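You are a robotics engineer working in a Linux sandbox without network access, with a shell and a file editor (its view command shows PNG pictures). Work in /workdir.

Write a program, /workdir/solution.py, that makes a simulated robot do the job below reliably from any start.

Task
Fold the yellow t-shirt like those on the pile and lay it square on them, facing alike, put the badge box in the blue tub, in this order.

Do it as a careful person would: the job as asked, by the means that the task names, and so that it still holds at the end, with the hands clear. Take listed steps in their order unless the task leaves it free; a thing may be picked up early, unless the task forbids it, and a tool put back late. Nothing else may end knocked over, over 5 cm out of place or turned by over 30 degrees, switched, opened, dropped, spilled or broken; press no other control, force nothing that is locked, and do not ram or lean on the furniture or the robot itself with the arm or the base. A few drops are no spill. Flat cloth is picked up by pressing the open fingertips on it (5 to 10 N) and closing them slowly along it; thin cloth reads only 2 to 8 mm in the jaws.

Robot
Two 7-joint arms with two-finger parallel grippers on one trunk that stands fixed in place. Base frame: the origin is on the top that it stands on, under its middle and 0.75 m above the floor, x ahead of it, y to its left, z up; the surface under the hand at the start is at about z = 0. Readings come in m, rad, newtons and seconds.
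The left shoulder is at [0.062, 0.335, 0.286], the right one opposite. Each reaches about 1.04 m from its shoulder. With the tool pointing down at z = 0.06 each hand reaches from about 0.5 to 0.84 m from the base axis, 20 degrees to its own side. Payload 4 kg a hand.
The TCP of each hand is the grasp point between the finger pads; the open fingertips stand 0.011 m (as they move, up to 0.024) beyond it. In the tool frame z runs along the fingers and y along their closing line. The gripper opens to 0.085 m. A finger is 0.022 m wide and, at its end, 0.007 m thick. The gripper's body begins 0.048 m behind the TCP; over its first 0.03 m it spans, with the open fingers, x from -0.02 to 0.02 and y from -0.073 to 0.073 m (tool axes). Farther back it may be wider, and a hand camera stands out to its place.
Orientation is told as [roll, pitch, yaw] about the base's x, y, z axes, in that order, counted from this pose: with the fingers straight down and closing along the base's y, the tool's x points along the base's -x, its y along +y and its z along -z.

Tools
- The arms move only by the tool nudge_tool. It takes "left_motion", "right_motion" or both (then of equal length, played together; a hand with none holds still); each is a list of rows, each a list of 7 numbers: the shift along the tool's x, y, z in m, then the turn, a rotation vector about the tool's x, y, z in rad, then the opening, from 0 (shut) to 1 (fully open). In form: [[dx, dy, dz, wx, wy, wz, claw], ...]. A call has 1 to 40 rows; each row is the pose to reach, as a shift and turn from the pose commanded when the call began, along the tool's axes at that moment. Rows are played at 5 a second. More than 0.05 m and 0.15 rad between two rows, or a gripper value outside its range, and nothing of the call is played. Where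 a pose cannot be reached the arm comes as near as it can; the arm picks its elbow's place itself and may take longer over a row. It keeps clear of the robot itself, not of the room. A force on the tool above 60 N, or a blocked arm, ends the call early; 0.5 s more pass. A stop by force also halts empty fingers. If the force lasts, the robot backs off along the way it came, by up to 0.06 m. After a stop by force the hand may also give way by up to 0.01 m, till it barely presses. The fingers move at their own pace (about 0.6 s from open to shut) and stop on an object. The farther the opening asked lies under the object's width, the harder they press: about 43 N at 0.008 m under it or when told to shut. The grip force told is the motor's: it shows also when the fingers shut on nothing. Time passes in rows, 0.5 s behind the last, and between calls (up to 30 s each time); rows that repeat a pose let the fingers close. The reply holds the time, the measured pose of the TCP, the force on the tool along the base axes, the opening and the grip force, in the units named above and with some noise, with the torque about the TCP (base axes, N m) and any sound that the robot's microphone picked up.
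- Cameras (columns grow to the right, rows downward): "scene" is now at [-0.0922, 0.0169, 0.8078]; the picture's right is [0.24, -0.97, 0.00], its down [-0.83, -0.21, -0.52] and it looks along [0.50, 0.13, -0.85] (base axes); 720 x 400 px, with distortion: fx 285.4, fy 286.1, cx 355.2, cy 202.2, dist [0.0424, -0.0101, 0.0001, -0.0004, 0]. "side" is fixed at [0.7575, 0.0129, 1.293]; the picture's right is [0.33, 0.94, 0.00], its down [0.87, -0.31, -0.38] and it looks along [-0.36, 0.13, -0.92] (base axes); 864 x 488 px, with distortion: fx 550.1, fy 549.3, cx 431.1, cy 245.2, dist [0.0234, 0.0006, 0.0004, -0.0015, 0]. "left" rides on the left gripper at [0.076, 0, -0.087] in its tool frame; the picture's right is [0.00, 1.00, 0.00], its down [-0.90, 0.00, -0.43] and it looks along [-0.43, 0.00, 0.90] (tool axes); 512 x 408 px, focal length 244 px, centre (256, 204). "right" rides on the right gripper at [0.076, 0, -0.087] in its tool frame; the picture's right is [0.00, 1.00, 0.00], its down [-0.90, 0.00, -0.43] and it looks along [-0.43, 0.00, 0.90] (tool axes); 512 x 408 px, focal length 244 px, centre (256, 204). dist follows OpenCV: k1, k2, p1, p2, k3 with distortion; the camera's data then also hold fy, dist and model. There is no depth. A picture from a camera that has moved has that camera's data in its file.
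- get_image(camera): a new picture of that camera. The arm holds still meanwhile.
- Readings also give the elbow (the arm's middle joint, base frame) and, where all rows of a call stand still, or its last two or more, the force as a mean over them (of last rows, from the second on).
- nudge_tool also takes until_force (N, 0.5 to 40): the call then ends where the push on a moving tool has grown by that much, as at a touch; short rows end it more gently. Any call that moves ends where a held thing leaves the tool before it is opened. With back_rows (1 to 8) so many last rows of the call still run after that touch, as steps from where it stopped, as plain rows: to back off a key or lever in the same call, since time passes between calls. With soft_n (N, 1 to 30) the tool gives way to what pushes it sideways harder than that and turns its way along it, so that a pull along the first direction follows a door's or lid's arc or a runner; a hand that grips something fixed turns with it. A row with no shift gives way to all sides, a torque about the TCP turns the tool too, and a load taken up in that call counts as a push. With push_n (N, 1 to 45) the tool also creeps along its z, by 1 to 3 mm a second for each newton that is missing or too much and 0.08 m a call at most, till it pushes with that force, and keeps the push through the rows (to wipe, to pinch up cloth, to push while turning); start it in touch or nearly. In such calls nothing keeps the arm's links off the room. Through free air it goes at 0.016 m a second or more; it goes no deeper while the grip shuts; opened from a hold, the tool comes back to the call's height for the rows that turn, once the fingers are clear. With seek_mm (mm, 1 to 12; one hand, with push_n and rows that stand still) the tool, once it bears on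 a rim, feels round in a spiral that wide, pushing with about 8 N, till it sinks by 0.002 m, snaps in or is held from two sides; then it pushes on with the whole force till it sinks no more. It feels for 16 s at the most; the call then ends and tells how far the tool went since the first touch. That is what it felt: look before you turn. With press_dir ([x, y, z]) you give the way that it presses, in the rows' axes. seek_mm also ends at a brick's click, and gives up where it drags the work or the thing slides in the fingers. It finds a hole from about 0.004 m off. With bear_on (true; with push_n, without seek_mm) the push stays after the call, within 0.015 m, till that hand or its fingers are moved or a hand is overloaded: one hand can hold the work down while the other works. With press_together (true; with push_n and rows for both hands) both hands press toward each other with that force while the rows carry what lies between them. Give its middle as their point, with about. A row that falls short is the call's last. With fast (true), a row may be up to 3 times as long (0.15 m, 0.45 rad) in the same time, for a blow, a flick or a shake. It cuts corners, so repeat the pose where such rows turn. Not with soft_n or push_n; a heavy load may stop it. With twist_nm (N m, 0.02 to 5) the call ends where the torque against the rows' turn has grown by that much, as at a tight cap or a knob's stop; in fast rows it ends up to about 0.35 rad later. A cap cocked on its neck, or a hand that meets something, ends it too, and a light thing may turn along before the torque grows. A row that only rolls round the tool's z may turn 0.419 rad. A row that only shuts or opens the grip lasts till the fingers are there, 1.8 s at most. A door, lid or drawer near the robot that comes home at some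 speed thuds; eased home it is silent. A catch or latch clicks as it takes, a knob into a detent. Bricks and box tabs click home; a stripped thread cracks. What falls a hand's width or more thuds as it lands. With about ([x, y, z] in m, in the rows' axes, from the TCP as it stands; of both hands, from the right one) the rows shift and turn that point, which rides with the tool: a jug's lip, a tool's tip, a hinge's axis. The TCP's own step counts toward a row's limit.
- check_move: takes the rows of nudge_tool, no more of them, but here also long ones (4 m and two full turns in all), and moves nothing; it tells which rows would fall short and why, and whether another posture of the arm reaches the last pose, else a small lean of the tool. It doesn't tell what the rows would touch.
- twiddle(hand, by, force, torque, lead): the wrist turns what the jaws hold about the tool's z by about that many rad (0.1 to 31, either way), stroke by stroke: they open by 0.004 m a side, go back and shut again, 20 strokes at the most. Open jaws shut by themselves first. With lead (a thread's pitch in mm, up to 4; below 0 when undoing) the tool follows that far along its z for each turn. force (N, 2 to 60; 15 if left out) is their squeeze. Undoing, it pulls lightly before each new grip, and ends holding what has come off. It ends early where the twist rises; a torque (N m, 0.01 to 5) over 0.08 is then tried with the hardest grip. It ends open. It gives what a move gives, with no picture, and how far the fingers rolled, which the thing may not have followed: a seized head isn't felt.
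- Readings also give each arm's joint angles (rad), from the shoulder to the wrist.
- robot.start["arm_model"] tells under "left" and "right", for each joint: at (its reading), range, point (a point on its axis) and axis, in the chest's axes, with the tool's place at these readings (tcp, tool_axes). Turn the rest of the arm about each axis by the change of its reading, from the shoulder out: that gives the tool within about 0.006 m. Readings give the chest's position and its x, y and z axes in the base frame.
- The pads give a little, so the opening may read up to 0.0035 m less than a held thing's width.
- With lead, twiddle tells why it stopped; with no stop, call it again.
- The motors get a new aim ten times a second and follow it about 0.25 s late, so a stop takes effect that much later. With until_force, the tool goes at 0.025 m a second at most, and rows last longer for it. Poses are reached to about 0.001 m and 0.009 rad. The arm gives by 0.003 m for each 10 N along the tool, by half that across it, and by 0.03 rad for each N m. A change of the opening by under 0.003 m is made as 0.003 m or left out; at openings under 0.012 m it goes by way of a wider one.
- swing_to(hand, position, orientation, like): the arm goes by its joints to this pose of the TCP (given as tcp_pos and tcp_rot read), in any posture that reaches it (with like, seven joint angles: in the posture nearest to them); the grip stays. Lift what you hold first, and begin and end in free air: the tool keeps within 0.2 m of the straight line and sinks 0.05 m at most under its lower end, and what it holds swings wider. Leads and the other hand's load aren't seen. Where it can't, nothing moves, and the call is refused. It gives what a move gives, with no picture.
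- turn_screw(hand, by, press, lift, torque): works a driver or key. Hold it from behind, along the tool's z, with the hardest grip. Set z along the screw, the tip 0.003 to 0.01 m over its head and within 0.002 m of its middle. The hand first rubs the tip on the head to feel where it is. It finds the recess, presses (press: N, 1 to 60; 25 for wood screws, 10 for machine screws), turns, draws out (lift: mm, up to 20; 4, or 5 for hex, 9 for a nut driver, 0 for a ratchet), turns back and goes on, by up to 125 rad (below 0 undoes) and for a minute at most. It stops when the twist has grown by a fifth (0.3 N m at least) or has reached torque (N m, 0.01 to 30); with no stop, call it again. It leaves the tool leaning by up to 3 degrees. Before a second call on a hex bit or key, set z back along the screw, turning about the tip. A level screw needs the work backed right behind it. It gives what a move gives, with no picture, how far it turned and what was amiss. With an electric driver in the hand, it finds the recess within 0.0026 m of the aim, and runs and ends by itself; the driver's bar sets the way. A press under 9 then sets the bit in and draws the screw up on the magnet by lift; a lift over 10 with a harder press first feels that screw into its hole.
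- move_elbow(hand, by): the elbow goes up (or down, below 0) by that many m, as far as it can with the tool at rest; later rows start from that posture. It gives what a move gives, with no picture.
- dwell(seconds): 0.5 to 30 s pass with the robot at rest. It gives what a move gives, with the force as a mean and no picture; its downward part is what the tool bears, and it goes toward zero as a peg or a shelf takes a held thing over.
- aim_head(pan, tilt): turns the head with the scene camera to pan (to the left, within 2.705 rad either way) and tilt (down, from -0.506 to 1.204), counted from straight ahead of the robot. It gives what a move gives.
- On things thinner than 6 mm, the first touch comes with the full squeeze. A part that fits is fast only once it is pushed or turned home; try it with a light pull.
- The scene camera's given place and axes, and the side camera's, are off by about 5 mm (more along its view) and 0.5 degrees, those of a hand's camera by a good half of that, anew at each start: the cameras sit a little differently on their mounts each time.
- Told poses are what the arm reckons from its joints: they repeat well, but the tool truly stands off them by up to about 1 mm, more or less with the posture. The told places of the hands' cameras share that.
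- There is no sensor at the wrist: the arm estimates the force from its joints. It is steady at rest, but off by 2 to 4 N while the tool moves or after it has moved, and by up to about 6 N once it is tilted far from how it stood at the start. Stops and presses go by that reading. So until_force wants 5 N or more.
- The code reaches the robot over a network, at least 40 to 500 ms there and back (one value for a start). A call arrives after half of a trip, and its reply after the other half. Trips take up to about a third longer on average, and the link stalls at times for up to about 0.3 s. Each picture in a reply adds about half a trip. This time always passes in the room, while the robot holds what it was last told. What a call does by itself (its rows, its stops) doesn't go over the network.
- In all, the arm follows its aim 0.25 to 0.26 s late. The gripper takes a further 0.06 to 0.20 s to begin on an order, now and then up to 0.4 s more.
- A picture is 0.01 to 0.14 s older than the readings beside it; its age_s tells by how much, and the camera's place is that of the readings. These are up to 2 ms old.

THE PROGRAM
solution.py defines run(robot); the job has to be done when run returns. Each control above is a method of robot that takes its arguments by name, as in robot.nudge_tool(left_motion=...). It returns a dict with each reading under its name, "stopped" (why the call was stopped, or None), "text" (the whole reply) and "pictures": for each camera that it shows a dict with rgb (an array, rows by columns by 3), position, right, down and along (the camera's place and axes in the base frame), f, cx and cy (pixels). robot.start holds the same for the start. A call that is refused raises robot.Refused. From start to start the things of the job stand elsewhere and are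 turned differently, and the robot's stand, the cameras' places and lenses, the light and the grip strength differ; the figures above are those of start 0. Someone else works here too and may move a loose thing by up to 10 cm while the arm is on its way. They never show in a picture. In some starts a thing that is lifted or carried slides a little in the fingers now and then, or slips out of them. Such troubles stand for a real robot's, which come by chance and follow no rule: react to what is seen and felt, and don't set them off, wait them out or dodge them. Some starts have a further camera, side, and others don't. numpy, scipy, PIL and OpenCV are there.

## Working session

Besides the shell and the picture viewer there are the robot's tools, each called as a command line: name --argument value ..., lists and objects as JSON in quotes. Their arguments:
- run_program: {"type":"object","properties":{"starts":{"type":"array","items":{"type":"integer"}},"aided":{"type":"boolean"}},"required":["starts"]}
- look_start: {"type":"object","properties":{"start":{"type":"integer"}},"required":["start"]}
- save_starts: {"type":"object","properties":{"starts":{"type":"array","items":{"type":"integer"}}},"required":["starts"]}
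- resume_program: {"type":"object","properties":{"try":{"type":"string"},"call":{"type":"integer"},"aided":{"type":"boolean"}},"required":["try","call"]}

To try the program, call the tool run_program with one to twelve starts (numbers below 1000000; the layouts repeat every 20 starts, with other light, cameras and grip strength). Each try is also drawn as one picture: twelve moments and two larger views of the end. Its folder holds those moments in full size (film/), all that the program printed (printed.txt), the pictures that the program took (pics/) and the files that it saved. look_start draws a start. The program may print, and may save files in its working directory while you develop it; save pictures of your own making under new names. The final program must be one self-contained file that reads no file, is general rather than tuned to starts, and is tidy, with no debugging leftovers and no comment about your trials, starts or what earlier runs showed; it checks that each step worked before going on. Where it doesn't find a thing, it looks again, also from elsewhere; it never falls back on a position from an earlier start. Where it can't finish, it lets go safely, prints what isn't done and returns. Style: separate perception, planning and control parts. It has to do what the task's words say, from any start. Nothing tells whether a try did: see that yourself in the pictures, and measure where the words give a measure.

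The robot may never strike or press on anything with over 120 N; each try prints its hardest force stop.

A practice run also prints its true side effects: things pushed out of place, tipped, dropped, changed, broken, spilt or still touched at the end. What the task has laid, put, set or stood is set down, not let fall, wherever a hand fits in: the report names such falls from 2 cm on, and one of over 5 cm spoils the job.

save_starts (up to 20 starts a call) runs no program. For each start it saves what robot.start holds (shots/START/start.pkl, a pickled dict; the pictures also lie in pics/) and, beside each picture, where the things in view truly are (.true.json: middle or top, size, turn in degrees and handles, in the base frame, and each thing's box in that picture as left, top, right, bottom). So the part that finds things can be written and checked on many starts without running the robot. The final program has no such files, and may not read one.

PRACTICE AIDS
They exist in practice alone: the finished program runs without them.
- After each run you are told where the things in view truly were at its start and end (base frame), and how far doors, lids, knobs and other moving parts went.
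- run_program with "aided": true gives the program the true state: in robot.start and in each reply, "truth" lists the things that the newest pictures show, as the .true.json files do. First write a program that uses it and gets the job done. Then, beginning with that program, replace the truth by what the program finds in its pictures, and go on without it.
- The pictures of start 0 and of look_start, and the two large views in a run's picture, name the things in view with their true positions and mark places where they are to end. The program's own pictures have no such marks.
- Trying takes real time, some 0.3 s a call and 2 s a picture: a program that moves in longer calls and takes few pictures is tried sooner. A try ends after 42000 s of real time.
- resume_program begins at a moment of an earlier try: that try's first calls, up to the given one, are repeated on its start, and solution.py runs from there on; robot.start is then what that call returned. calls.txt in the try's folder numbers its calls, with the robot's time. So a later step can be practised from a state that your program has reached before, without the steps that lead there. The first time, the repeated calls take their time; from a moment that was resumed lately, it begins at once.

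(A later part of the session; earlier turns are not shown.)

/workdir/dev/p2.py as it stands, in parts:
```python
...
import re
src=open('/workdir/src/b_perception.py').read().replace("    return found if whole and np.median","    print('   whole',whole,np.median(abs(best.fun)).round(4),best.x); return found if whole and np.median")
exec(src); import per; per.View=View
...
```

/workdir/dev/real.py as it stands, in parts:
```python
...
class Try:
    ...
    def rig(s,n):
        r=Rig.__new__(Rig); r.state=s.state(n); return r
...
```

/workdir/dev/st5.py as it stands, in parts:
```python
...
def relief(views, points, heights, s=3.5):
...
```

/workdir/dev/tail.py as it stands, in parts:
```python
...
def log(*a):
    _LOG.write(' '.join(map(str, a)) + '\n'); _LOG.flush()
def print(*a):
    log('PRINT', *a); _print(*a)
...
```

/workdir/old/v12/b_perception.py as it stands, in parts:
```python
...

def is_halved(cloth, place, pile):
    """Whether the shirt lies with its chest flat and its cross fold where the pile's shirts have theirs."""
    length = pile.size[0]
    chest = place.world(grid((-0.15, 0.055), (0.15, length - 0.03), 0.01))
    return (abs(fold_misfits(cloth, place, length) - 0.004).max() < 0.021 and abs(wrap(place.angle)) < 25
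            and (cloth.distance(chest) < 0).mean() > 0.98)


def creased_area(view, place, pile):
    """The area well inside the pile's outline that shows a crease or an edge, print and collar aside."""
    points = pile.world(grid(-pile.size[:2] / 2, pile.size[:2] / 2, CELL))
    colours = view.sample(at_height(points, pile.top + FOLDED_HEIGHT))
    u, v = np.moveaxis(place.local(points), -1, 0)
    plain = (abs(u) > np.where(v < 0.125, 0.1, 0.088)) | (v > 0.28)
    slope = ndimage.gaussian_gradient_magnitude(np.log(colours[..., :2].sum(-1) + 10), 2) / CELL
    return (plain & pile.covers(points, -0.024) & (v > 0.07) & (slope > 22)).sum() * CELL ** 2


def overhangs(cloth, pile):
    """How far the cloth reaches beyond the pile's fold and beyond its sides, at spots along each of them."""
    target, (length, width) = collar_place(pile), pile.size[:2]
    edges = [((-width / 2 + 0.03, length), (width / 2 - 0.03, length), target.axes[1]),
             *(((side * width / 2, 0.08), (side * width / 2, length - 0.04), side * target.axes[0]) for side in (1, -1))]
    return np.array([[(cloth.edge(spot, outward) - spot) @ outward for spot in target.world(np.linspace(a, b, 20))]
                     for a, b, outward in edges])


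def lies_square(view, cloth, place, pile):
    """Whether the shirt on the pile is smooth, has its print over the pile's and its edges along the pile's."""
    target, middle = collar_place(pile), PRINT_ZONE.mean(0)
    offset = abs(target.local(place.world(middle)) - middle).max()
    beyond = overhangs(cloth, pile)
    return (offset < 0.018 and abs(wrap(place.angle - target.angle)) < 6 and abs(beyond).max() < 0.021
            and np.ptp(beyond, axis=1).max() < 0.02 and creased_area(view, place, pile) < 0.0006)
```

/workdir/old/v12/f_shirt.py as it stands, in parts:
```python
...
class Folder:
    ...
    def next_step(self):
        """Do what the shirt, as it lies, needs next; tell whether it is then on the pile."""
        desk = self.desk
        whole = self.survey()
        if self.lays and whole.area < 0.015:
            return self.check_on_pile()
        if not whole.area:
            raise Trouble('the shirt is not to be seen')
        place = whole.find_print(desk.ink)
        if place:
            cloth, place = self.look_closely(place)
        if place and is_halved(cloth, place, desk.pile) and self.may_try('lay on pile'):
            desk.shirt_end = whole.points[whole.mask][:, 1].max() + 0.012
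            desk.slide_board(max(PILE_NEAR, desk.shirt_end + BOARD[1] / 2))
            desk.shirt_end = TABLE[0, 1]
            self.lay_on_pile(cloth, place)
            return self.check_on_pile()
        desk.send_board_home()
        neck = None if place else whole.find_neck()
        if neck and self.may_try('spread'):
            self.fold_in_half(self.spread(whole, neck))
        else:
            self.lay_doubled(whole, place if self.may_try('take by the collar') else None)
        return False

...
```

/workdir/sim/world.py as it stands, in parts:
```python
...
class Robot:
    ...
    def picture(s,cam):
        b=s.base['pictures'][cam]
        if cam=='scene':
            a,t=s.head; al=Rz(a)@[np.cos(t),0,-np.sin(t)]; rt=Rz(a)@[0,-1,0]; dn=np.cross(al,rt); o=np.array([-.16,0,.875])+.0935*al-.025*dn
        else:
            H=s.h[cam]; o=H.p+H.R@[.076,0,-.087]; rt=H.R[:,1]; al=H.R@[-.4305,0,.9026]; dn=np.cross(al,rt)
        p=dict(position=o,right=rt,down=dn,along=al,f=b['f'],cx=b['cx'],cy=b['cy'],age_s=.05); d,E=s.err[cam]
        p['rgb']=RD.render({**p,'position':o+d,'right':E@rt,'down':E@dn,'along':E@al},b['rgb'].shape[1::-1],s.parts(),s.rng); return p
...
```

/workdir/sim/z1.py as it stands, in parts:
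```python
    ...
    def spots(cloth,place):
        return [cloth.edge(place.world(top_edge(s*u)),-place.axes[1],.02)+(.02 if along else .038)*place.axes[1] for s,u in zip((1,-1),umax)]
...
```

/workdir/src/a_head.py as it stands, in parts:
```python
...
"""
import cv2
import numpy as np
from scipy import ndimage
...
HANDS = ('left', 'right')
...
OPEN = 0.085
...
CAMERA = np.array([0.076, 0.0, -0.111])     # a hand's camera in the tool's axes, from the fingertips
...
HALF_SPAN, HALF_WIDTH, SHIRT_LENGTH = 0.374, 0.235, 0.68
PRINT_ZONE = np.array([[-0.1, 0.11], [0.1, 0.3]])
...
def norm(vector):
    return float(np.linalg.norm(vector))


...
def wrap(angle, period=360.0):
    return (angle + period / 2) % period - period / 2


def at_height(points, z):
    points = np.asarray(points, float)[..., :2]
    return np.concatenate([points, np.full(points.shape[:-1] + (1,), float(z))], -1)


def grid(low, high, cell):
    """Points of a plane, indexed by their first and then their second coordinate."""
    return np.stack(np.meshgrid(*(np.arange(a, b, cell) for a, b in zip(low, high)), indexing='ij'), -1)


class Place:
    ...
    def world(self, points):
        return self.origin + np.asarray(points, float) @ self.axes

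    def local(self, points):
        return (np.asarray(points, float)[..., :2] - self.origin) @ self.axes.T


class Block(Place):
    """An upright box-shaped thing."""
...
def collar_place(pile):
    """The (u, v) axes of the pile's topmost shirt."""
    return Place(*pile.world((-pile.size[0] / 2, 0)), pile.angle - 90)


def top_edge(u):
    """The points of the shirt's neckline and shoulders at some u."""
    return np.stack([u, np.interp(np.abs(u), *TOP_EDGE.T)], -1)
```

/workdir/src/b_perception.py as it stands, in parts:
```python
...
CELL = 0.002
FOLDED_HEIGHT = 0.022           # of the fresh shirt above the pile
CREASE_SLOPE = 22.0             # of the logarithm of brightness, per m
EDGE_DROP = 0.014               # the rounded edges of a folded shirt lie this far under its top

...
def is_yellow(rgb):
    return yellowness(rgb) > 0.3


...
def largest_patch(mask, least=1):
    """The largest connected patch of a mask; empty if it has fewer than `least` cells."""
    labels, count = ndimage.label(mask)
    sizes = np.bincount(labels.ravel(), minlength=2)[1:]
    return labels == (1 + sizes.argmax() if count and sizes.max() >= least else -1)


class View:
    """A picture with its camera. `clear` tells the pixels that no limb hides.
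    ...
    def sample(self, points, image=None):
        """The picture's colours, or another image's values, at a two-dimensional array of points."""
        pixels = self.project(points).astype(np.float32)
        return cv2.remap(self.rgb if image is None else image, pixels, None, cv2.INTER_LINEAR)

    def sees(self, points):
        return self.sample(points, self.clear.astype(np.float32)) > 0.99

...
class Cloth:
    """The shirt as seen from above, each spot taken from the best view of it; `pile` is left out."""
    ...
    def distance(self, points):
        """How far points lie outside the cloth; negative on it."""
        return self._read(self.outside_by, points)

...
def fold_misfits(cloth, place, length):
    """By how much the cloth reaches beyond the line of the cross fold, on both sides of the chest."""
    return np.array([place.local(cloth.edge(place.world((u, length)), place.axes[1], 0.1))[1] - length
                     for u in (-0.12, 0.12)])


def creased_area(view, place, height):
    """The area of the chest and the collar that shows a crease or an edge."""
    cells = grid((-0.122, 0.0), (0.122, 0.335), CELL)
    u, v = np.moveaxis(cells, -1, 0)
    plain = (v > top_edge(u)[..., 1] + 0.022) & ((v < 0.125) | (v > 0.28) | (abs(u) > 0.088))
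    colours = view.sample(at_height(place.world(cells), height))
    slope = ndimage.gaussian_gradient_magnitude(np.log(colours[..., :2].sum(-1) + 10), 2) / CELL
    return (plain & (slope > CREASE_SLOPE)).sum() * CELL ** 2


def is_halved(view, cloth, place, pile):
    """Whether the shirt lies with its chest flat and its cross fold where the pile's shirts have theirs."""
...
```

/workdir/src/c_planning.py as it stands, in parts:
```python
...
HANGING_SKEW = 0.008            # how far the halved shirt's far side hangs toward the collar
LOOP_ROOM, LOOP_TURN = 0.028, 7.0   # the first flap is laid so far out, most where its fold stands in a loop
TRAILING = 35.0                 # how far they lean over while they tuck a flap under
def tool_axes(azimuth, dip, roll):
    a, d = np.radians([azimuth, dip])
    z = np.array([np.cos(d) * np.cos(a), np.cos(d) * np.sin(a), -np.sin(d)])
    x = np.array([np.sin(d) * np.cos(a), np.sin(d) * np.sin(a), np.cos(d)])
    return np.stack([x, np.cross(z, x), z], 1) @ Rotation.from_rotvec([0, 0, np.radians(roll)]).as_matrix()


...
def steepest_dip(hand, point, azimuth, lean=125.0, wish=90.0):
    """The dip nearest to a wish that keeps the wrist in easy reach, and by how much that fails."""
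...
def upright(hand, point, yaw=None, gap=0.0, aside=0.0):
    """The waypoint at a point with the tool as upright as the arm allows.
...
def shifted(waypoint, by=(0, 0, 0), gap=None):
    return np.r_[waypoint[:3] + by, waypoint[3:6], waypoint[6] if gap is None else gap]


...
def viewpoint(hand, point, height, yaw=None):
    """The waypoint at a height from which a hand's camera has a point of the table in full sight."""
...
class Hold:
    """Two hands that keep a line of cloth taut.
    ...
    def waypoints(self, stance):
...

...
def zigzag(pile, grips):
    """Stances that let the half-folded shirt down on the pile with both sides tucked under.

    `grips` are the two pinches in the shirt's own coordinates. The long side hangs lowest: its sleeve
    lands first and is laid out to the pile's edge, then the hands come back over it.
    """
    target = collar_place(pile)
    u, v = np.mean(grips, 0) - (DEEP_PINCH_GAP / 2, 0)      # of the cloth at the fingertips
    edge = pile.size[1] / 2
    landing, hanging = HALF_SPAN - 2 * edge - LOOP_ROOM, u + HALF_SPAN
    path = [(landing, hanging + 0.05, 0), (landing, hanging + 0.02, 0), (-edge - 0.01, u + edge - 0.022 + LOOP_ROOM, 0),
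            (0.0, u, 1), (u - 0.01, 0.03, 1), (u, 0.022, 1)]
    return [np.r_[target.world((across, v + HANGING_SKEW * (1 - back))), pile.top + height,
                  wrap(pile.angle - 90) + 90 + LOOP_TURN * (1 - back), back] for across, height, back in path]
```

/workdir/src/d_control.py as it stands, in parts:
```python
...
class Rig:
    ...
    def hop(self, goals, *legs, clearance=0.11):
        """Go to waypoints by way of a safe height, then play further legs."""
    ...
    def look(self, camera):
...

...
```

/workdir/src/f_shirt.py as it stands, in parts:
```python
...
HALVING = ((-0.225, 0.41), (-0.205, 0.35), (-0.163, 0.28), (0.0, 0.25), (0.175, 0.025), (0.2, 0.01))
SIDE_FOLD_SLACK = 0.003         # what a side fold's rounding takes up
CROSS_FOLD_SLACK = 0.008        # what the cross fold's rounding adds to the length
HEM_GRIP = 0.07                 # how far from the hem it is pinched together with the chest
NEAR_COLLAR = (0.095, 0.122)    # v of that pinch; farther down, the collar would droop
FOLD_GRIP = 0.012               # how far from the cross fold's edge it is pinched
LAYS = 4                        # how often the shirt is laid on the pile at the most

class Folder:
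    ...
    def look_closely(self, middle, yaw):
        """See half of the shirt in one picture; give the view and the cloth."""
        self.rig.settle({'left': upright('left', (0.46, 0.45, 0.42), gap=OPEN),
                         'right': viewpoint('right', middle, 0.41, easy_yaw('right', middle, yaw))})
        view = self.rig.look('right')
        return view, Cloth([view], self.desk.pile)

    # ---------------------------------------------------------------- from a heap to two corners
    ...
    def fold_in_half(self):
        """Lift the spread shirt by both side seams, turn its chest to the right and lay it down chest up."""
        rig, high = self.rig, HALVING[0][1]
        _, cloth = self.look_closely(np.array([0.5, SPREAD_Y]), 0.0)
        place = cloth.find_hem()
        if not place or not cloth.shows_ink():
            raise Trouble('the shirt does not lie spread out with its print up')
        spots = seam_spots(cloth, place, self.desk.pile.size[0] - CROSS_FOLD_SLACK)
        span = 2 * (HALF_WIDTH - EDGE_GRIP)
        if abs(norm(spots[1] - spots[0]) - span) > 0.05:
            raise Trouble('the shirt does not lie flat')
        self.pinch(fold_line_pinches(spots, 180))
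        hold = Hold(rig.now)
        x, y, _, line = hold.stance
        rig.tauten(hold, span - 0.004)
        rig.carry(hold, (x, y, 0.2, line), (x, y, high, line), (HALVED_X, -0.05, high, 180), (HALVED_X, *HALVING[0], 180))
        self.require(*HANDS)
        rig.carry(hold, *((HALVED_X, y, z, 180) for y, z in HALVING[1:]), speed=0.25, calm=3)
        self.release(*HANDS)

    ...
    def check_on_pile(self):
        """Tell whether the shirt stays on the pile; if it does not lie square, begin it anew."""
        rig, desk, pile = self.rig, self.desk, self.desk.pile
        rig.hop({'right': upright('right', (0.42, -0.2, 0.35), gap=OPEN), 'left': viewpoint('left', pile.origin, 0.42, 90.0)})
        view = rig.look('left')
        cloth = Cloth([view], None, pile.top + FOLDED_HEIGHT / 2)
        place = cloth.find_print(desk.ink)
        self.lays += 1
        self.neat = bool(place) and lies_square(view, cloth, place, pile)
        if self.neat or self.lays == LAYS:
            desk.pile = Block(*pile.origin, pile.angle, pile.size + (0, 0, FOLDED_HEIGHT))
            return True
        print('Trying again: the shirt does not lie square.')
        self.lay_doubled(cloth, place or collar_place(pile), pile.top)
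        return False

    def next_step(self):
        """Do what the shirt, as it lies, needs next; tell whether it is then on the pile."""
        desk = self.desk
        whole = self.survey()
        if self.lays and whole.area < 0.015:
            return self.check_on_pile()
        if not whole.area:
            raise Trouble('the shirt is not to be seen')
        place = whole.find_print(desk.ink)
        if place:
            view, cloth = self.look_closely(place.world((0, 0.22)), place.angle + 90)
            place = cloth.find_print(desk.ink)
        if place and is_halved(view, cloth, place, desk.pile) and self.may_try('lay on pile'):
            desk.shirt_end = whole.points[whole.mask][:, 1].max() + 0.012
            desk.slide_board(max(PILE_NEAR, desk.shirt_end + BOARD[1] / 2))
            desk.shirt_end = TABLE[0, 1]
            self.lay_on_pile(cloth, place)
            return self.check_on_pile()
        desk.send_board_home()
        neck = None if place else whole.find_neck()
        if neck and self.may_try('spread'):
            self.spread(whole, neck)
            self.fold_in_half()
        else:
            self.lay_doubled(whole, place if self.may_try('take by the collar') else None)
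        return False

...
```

View /workdir/sim/v.png

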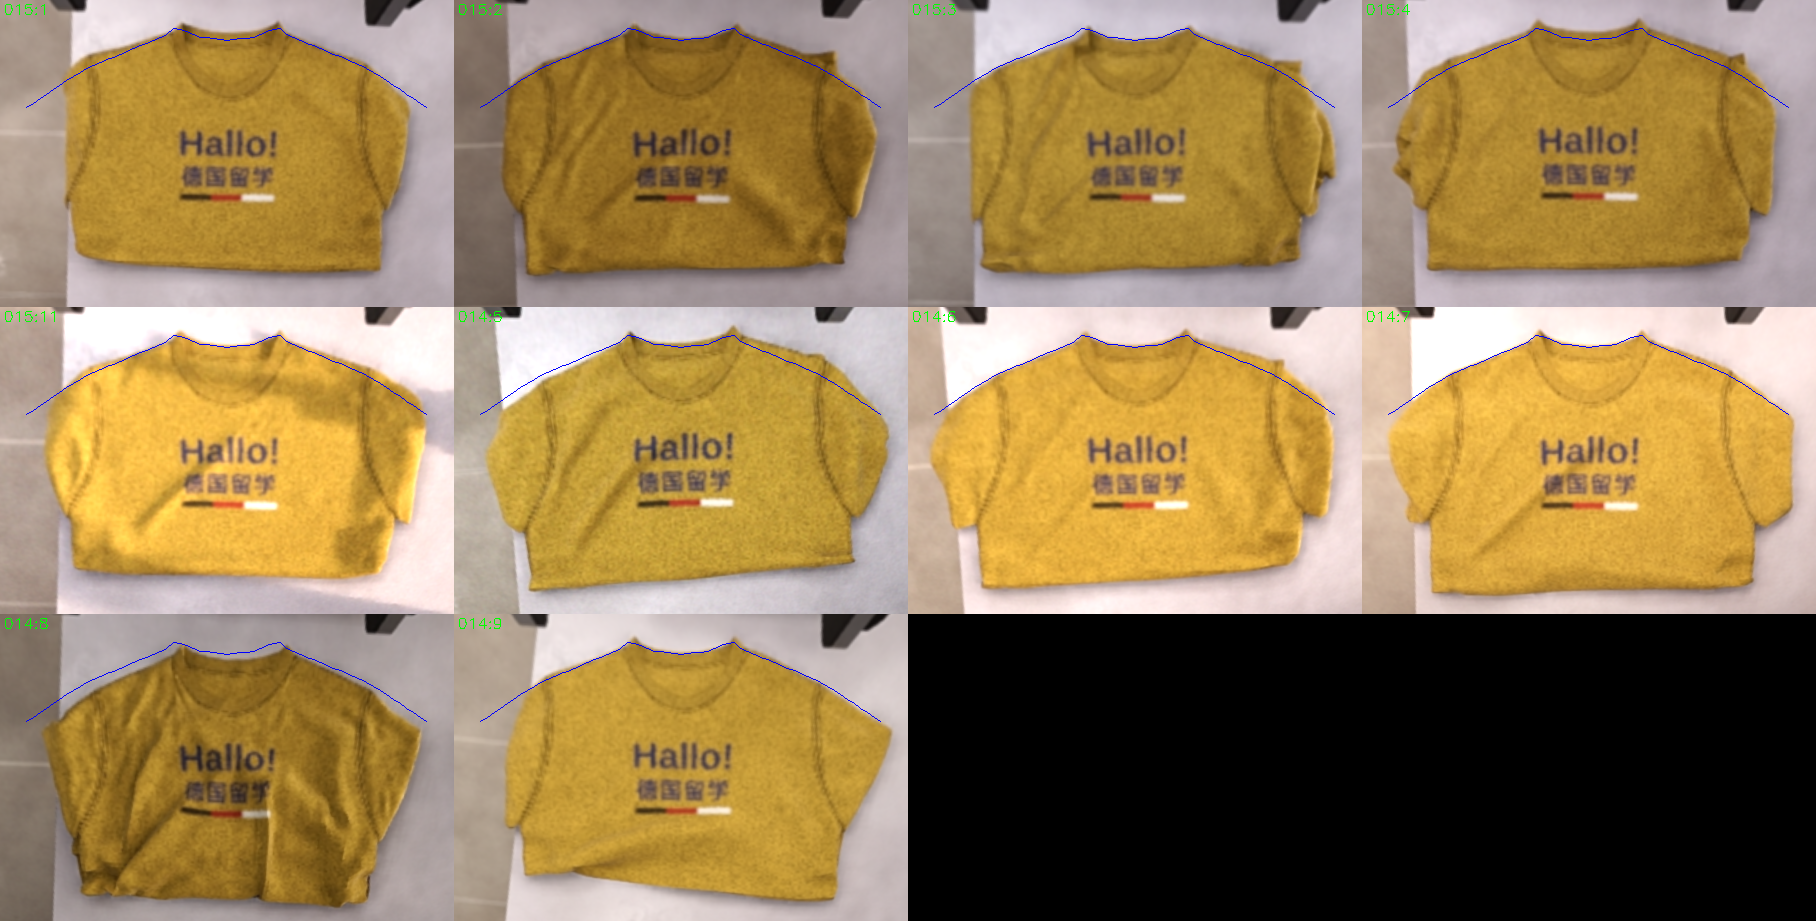

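```bash
cd /workdir; python3 - <<'EOF'
import re
def sub(f,a,b,c=1):
    s=open(f).read(); assert s.count(a)>=1,(f,a); open(f,'w').write(s.replace(a,b) if c==0 else s.replace(a,b,c))
B='src/b_perception.py'; C='src/c_planning.py'; F='src/f_shirt.py'
s=open(B).read(); i=s.index('def creased_area'); s=s[:i]+'''def is_halved(cloth, place, pile):
    """Whether the shirt lies with its collar and chest flat and its cross fold where the pile's shirts have theirs."""
    length = pile.size[0]
    neckline = place.world(top_edge(np.linspace(-0.13, 0.13, 27)))
    chest = place.world(grid((-0.15, 0.055), (0.15, length - 0.03), 0.01))
    misfits = fold_misfits(cloth, place, length)
    return (abs(misfits + 0.003).max() < 0.021 and np.ptp(misfits) < 0.022 and abs(wrap(place.angle)) < 25
            and abs(cloth.distance(neckline)).max() < 0.02 and (cloth.distance(chest) < 0).mean() > 0.98)


# ---------------------------------------------------------------- the shirt on the pile

def likeness(views, points):
    """Up to 1 where several views show the same grain at these points, so that a surface is there."""
    grains = []
    for view in views:
        shade = np.log(view.sample(points).sum(-1) + 10)
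        grain = cv2.GaussianBlur(shade, (0, 0), 0.6) - cv2.GaussianBlur(shade, (0, 0), 2)
        grains.append(grain / np.sqrt(cv2.GaussianBlur(grain ** 2, (0, 0), 2) + 1e-6))
    return cv2.GaussianBlur(np.mean([a * b for a, b in combinations(grains, 2)], 0), (0, 0), 3.5)


class Relief:
    """Where cloth lies on and round the pile and how far it rises above it, over the pile's (u, v)."""

    def __init__(self, views, pile):
        self.length, self.width = pile.size[:2]
        cells = grid((-0.2, -0.05), (0.2, self.length + 0.06), CELL)
        self.u, self.v = np.moveaxis(cells, -1, 0)
        points = collar_place(pile).world(cells)
        levels = np.arange(0, pile.top + 0.08, CELL)
        scores = np.array([likeness(views, at_height(points, z)) for z in levels])
        heights = ndimage.median_filter(levels[scores.argmax(0)], 7)
        yellow = np.all([is_yellow(view.sample(np.dstack([points, heights]))) for view in views], 0)
        sure = ndimage.binary_opening(yellow & (scores.max(0) > 0.3), iterations=2)
        self.cloth = ndimage.binary_fill_holes(largest_patch(sure))
        self.rise = (heights - pile.top) * self.cloth

    def overhangs(self, mask):
        """How far a mask reaches beyond each side of the pile and beyond its fold, all along these."""
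        rows = (self.v[0] > 0.08) & (self.v[0] < self.length - 0.04)
        columns = abs(self.u[:, 0]) < self.width / 2 - 0.04
        sides = [(side * self.u * mask).max(0)[rows] - self.width / 2 for side in (1, -1)]
        return [edge + EDGE_UNSEEN for edge in (*sides, (self.v * mask).max(1)[columns] - self.length)]


def lies_square(relief, place, pile):
    """Whether the shirt on the pile is smooth, has its print over the pile's and its edges along the pile's."""
    target, middle = collar_place(pile), PRINT_ZONE.mean(0)
    offset = abs(target.local(place.world(middle)) - middle).max()
    edges = relief.overhangs(relief.rise > 0.008)
    return (offset < 0.018 and abs(wrap(place.angle - target.angle)) < 6
            and abs(np.percentile(np.concatenate(edges), (2, 98))).max() < 0.024
            and abs(edges[0].mean() + edges[1].mean()) < 0.022
            and np.concatenate(relief.overhangs(relief.cloth)).max() < 0.018
            and np.percentile(relief.rise, 99.5) < 0.065)

'''
s=s.replace("CREASE_SLOPE = 22.0             # of the logarithm of brightness, per m\n","EDGE_UNSEEN = 0.006             # the part of a rounded edge that a relief misses\n").replace("FOLDED_HEIGHT = 0.022 ","FOLDED_HEIGHT = 0.028 ")
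open(B,'w').write(s)
sub('src/a_head.py','import cv2\n','from itertools import combinations\n\nimport cv2\n')
sub(C,"LOOP_ROOM, LOOP_TURN = 0.028, 7.0   #","LOOP_ROOM, LOOP_TURN = 0.03, 5.0    #")
sub(C,'''    edge = pile.size[1] / 2
    landing, hanging = HALF_SPAN - 2 * edge - LOOP_ROOM, u + HALF_SPAN
    path = [(landing, hanging + 0.05, 0), (landing, hanging + 0.02, 0), (-edge - 0.01, u + edge - 0.022 + LOOP_ROOM, 0),
''','''    fold = pile.size[1] / 2 + LOOP_ROOM
    landing, hanging = HALF_SPAN - 2 * fold, u + HALF_SPAN
    path = [(landing, hanging + 0.05, 0), (landing, hanging + 0.02, 0), (0.004 - fold, u + fold - 0.008, 0),
''')
sub(F,"SIDE_FOLD_SLACK = 0.003 ","SIDE_FOLD_SLACK = 0.012 ")
sub(F,"HEM_GRIP = 0.07  ","HEM_GRIP = 0.055 ")
sub(F,"NEAR_COLLAR = (0.095, 0.122)","NEAR_COLLAR = (0.088, 0.122)")
sub(F,"LAYS = 4 ","RELIEF_LOOKS = ((0.0, 0.04), (-0.06, 0.0), (0.0, -0.04), (0.06, 0.0))\nLAYS = 4 ")
sub(F,'''        """See half of the shirt in one picture; give the view and the cloth."""''','''        """See half of the shirt in one picture."""''')
sub(F,'''        view = self.rig.look('right')
        return view, Cloth([view], self.desk.pile)
''','''        return Cloth([self.rig.look('right')], self.desk.pile)

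    def look_at_pile(self):
        """Views of the pile from places side by side."""
        self.rig.hop({'right': upright('right', (0.42, -0.2, 0.35), gap=OPEN)})
        middle, views = viewpoint('left', self.desk.pile.origin, 0.4, 90.0), []
        for shift in RELIEF_LOOKS:
            self.rig.hop({'left': shifted(middle, (*shift, 0))})
            views.append(self.rig.look('left'))
        return views
''')
sub(F,"        _, cloth = self.look_closely(np","        cloth = self.look_closely(np")
sub(F,"        if abs(norm(spots[1] - spots[0]) - span) > 0.05:","        if not 0.82 < norm(spots[1] - spots[0]) / span < 1.1:")
sub(F,'''        rig, desk, pile = self.rig, self.desk, self.desk.pile
        rig.hop({'right': upright('right', (0.42, -0.2, 0.35), gap=OPEN), 'left': viewpoint('left', pile.origin, 0.42, 90.0)})
        view = rig.look('left')
        cloth = Cloth([view], None, pile.top + FOLDED_HEIGHT / 2)
''','''        desk, pile = self.desk, self.desk.pile
        views = self.look_at_pile()
        cloth = Cloth(views[:1], None, pile.top + FOLDED_HEIGHT)
''')
sub(F,"lies_square(view, cloth, place, pile)","lies_square(Relief(views, pile), place, pile)")
sub(F,"            view, cloth = self.look_closely(place","            cloth = self.look_closely(place")
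sub(F,"is_halved(view, cloth, place, desk.pile)","is_halved(cloth, place, desk.pile)")
EOF
cat > /tmp/d.py <<'EOF'
import sys; sys.path.insert(0,'/workdir/dev')
from real import *
for py in (.40,.42,.44):
  pile=Block(.378,py,1,(.366,.288,.044))
  for LOOP_ROOM in (.014,.03,.038):
    h=Hold.__new__(Hold); h.span=.25; h.twist={'left':0,'right':0}
    st=zigzag(pile,np.array([(.156,.1),(.156,.35)]))[2]; w=h.waypoints(st)
    print(py,LOOP_ROOM,st,[ (w[k][:5],round(steepest_dip(k,w[k][:3],w[k][3])[1],3)) for k in HANDS])
pile=Block(.378,.41,1,(.366,.288,.044)); m=viewpoint('left',pile.origin,.4,90.); print(m)
for s in RELIEF_LOOKS:
    w=shifted(m,(*s,0)); A=tool_axes(*w[3:6]); cam=w[:3]+A@CAMERA
    v=View({'rgb':np.zeros((408,512,3)),'position':cam,'right':A@[0,1,0],'down':A@[-.9,0,-.43],'along':A@[-.43,0,.9],'f':244,'cx':256,'cy':204},[],.085)
    P=at_height(pile.world(grid((-.22,-.2),(.221,.201),.01)),.07); ok=v.sees(P); print(s,cam,ok.mean(),np.arange(-.2,.201,.01)[ok.all(0)][[0,-1]])
EOF
python3 /tmp/d.py
```

```text
0.4 0.014 [0.425 0.571 0.331 6.    0.   ] [(array([  0.549,   0.584,   0.331, -30.646,  50.5  ]), 0.0), (array([ 0.301,  0.558,  0.331, 82.332, 37.5  ]), 0.0)]
0.4 0.03 [0.425 0.571 0.331 6.    0.   ] [(array([  0.549,   0.584,   0.331, -30.646,  50.5  ]), 0.0), (array([ 0.301,  0.558,  0.331, 82.332, 37.5  ]), 0.0)]
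0.4 0.038 [0.425 0.571 0.331 6.    0.   ] [(array([  0.549,   0.584,   0.331, -30.646,  50.5  ]), 0.0), (array([ 0.301,  0.558,  0.331, 82.332, 37.5  ]), 0.0)]
0.42 0.014 [0.425 0.591 0.331 6.    0.   ] [(array([  0.549,   0.604,   0.331, -29.729,  50.5  ]), 0.0), (array([ 0.301,  0.578,  0.331, 82.493, 34.   ]), 0.0)]
0.42 0.03 [0.425 0.591 0.331 6.    0.   ] [(array([  0.549,   0.604,   0.331, -29.729,  50.5  ]), 0.0), (array([ 0.301,  0.578,  0.331, 82.493, 34.   ]), 0.0)]
0.42 0.038 [0.425 0.591 0.331 6.    0.   ] [(array([  0.549,   0.604,   0.331, -29.729,  50.5  ]), 0.0), (array([ 0.301,  0.578,  0.331, 82.493, 34.   ]), 0.0)]
0.44 0.014 [0.425 0.611 0.331 6.    0.   ] [(array([  0.549,   0.624,   0.331, -28.844,  50.5  ]), 0.0), (array([ 0.301,  0.598,  0.331, 82.648, 29.5  ]), 0.0)]
0.44 0.03 [0.425 0.611 0.331 6.    0.   ] [(array([  0.549,   0.624,   0.331, -28.844,  50.5  ]), 0.0), (array([ 0.301,  0.598,  0.331, 82.648, 29.5  ]), 0.0)]
0.44 0.038 [0.425 0.611 0.331 6.    0.   ] [(array([  0.549,   0.624,   0.331, -28.844,  50.5  ]), 0.0), (array([ 0.301,  0.598,  0.331, 82.648, 29.5  ]), 0.0)]
[  0.378   0.44    0.4    19.081  90.    -70.919   0.085]
(0.0, 0.04) [0.378 0.556 0.511] 0.9376693766937669 [-0.12  0.2 ]
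(-0.06, 0.0) [0.318 0.516 0.511] 0.9707317073170731 [-0.16  0.2 ]
(0.0, -0.04) [0.378 0.476 0.511] 0.9355013550135501 [-0.2   0.17]
(0.06, 0.0) [0.438 0.516 0.511] 0.9663956639566396 [-0.16  0.2 ]
```

```bash
cd /workdir; ls; ls src dev old keep sim; wc -l src/*.py; cat build.sh
```

```text
__pycache__
build.sh
dev
keep
old
pics
runs
shots
sim
solution.py
src
start0
dev:
an1.py
an10.py
an11.py
an12.py
an13.py
an14.py
an2.py
an3.py
an4.py
an5.py
an6.py
an7.py
an8.py
an9.py
b1.py
b2.py
base.py
c1.py
col.py
d1.py
d2.py
d3.py
e2.py
e3.py
flap.py
geo.py
hm.py
kin.py
m1.py
m_left0.png
m_left1.png
m_scene0.png
m_scene1.png
m_side0.png
m_side1.png
mk.sh
mock.py
mont.py
ortho.py
p1.py
p2.py
p3.py
per.py
pick.py
q1.py
q2.py
q3.py
q4.py
q5.py
q6.py
q7.py
real.py
st1.py
st2.py
st3.py
st4.py
st5.py
st6.py
t1.py
tail.py
tr.py
trace.py
v.png
v2.png
v2.py
v3.py

keep:
014_start5
014_start6
014_start7
014_start8
014_start9
015_start0
015_start1
015_start11
015_start2
015_start3
015_start4

old:
v10
v11
v12
v13
v6
v7
v8
v9

sim:
a.txt
a12.txt
a17.txt
b.txt
ck.sh
cl.py
cl2.py
cloth.py
devtest.py
devtest2.py
go.py
heaps
jit.py
kin.py
lab.py
lab2.py
mont.py
o
old_a_head.py
old_c_control.py
render.py
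strip.py
strip2.py
t0.py
tops.py
two.sh
v.png
v1.png
v2.png
world.py
x0.py
x1.py
x2.py
x2b.py
x3.py
x4.py
x5.py
x6.py
y1.py
y2.py
y3.py
z1.py
z2.py
z3.py
z4.py
z5.py
z6.py
z7.py

src:
a_head.py
b_perception.py
c_planning.py
d_control.py
e_desk.py
f_shirt.py
  140 src/a_head.py
  388 src/b_perception.py
  234 src/c_planning.py
  204 src/d_control.py
  214 src/e_desk.py
  327 src/f_shirt.py
 1507 total
#!/bin/bash
# build.sh            -> final solution.py
# build.sh MIN file   -> dev build with watchdog
cd /workdir
if [ $# -eq 0 ]; then cat src/?_*.py > solution.py
else m=$1; shift; { cat src/?_*.py; echo; echo "DEADLINE = $(( $(date +%s) + m*60 ))"; cat dev/tail.py "$@"; } > solution.py; fi
python3 -m py_compile solution.py && echo built $(date) $(wc -l < solution.py)
```

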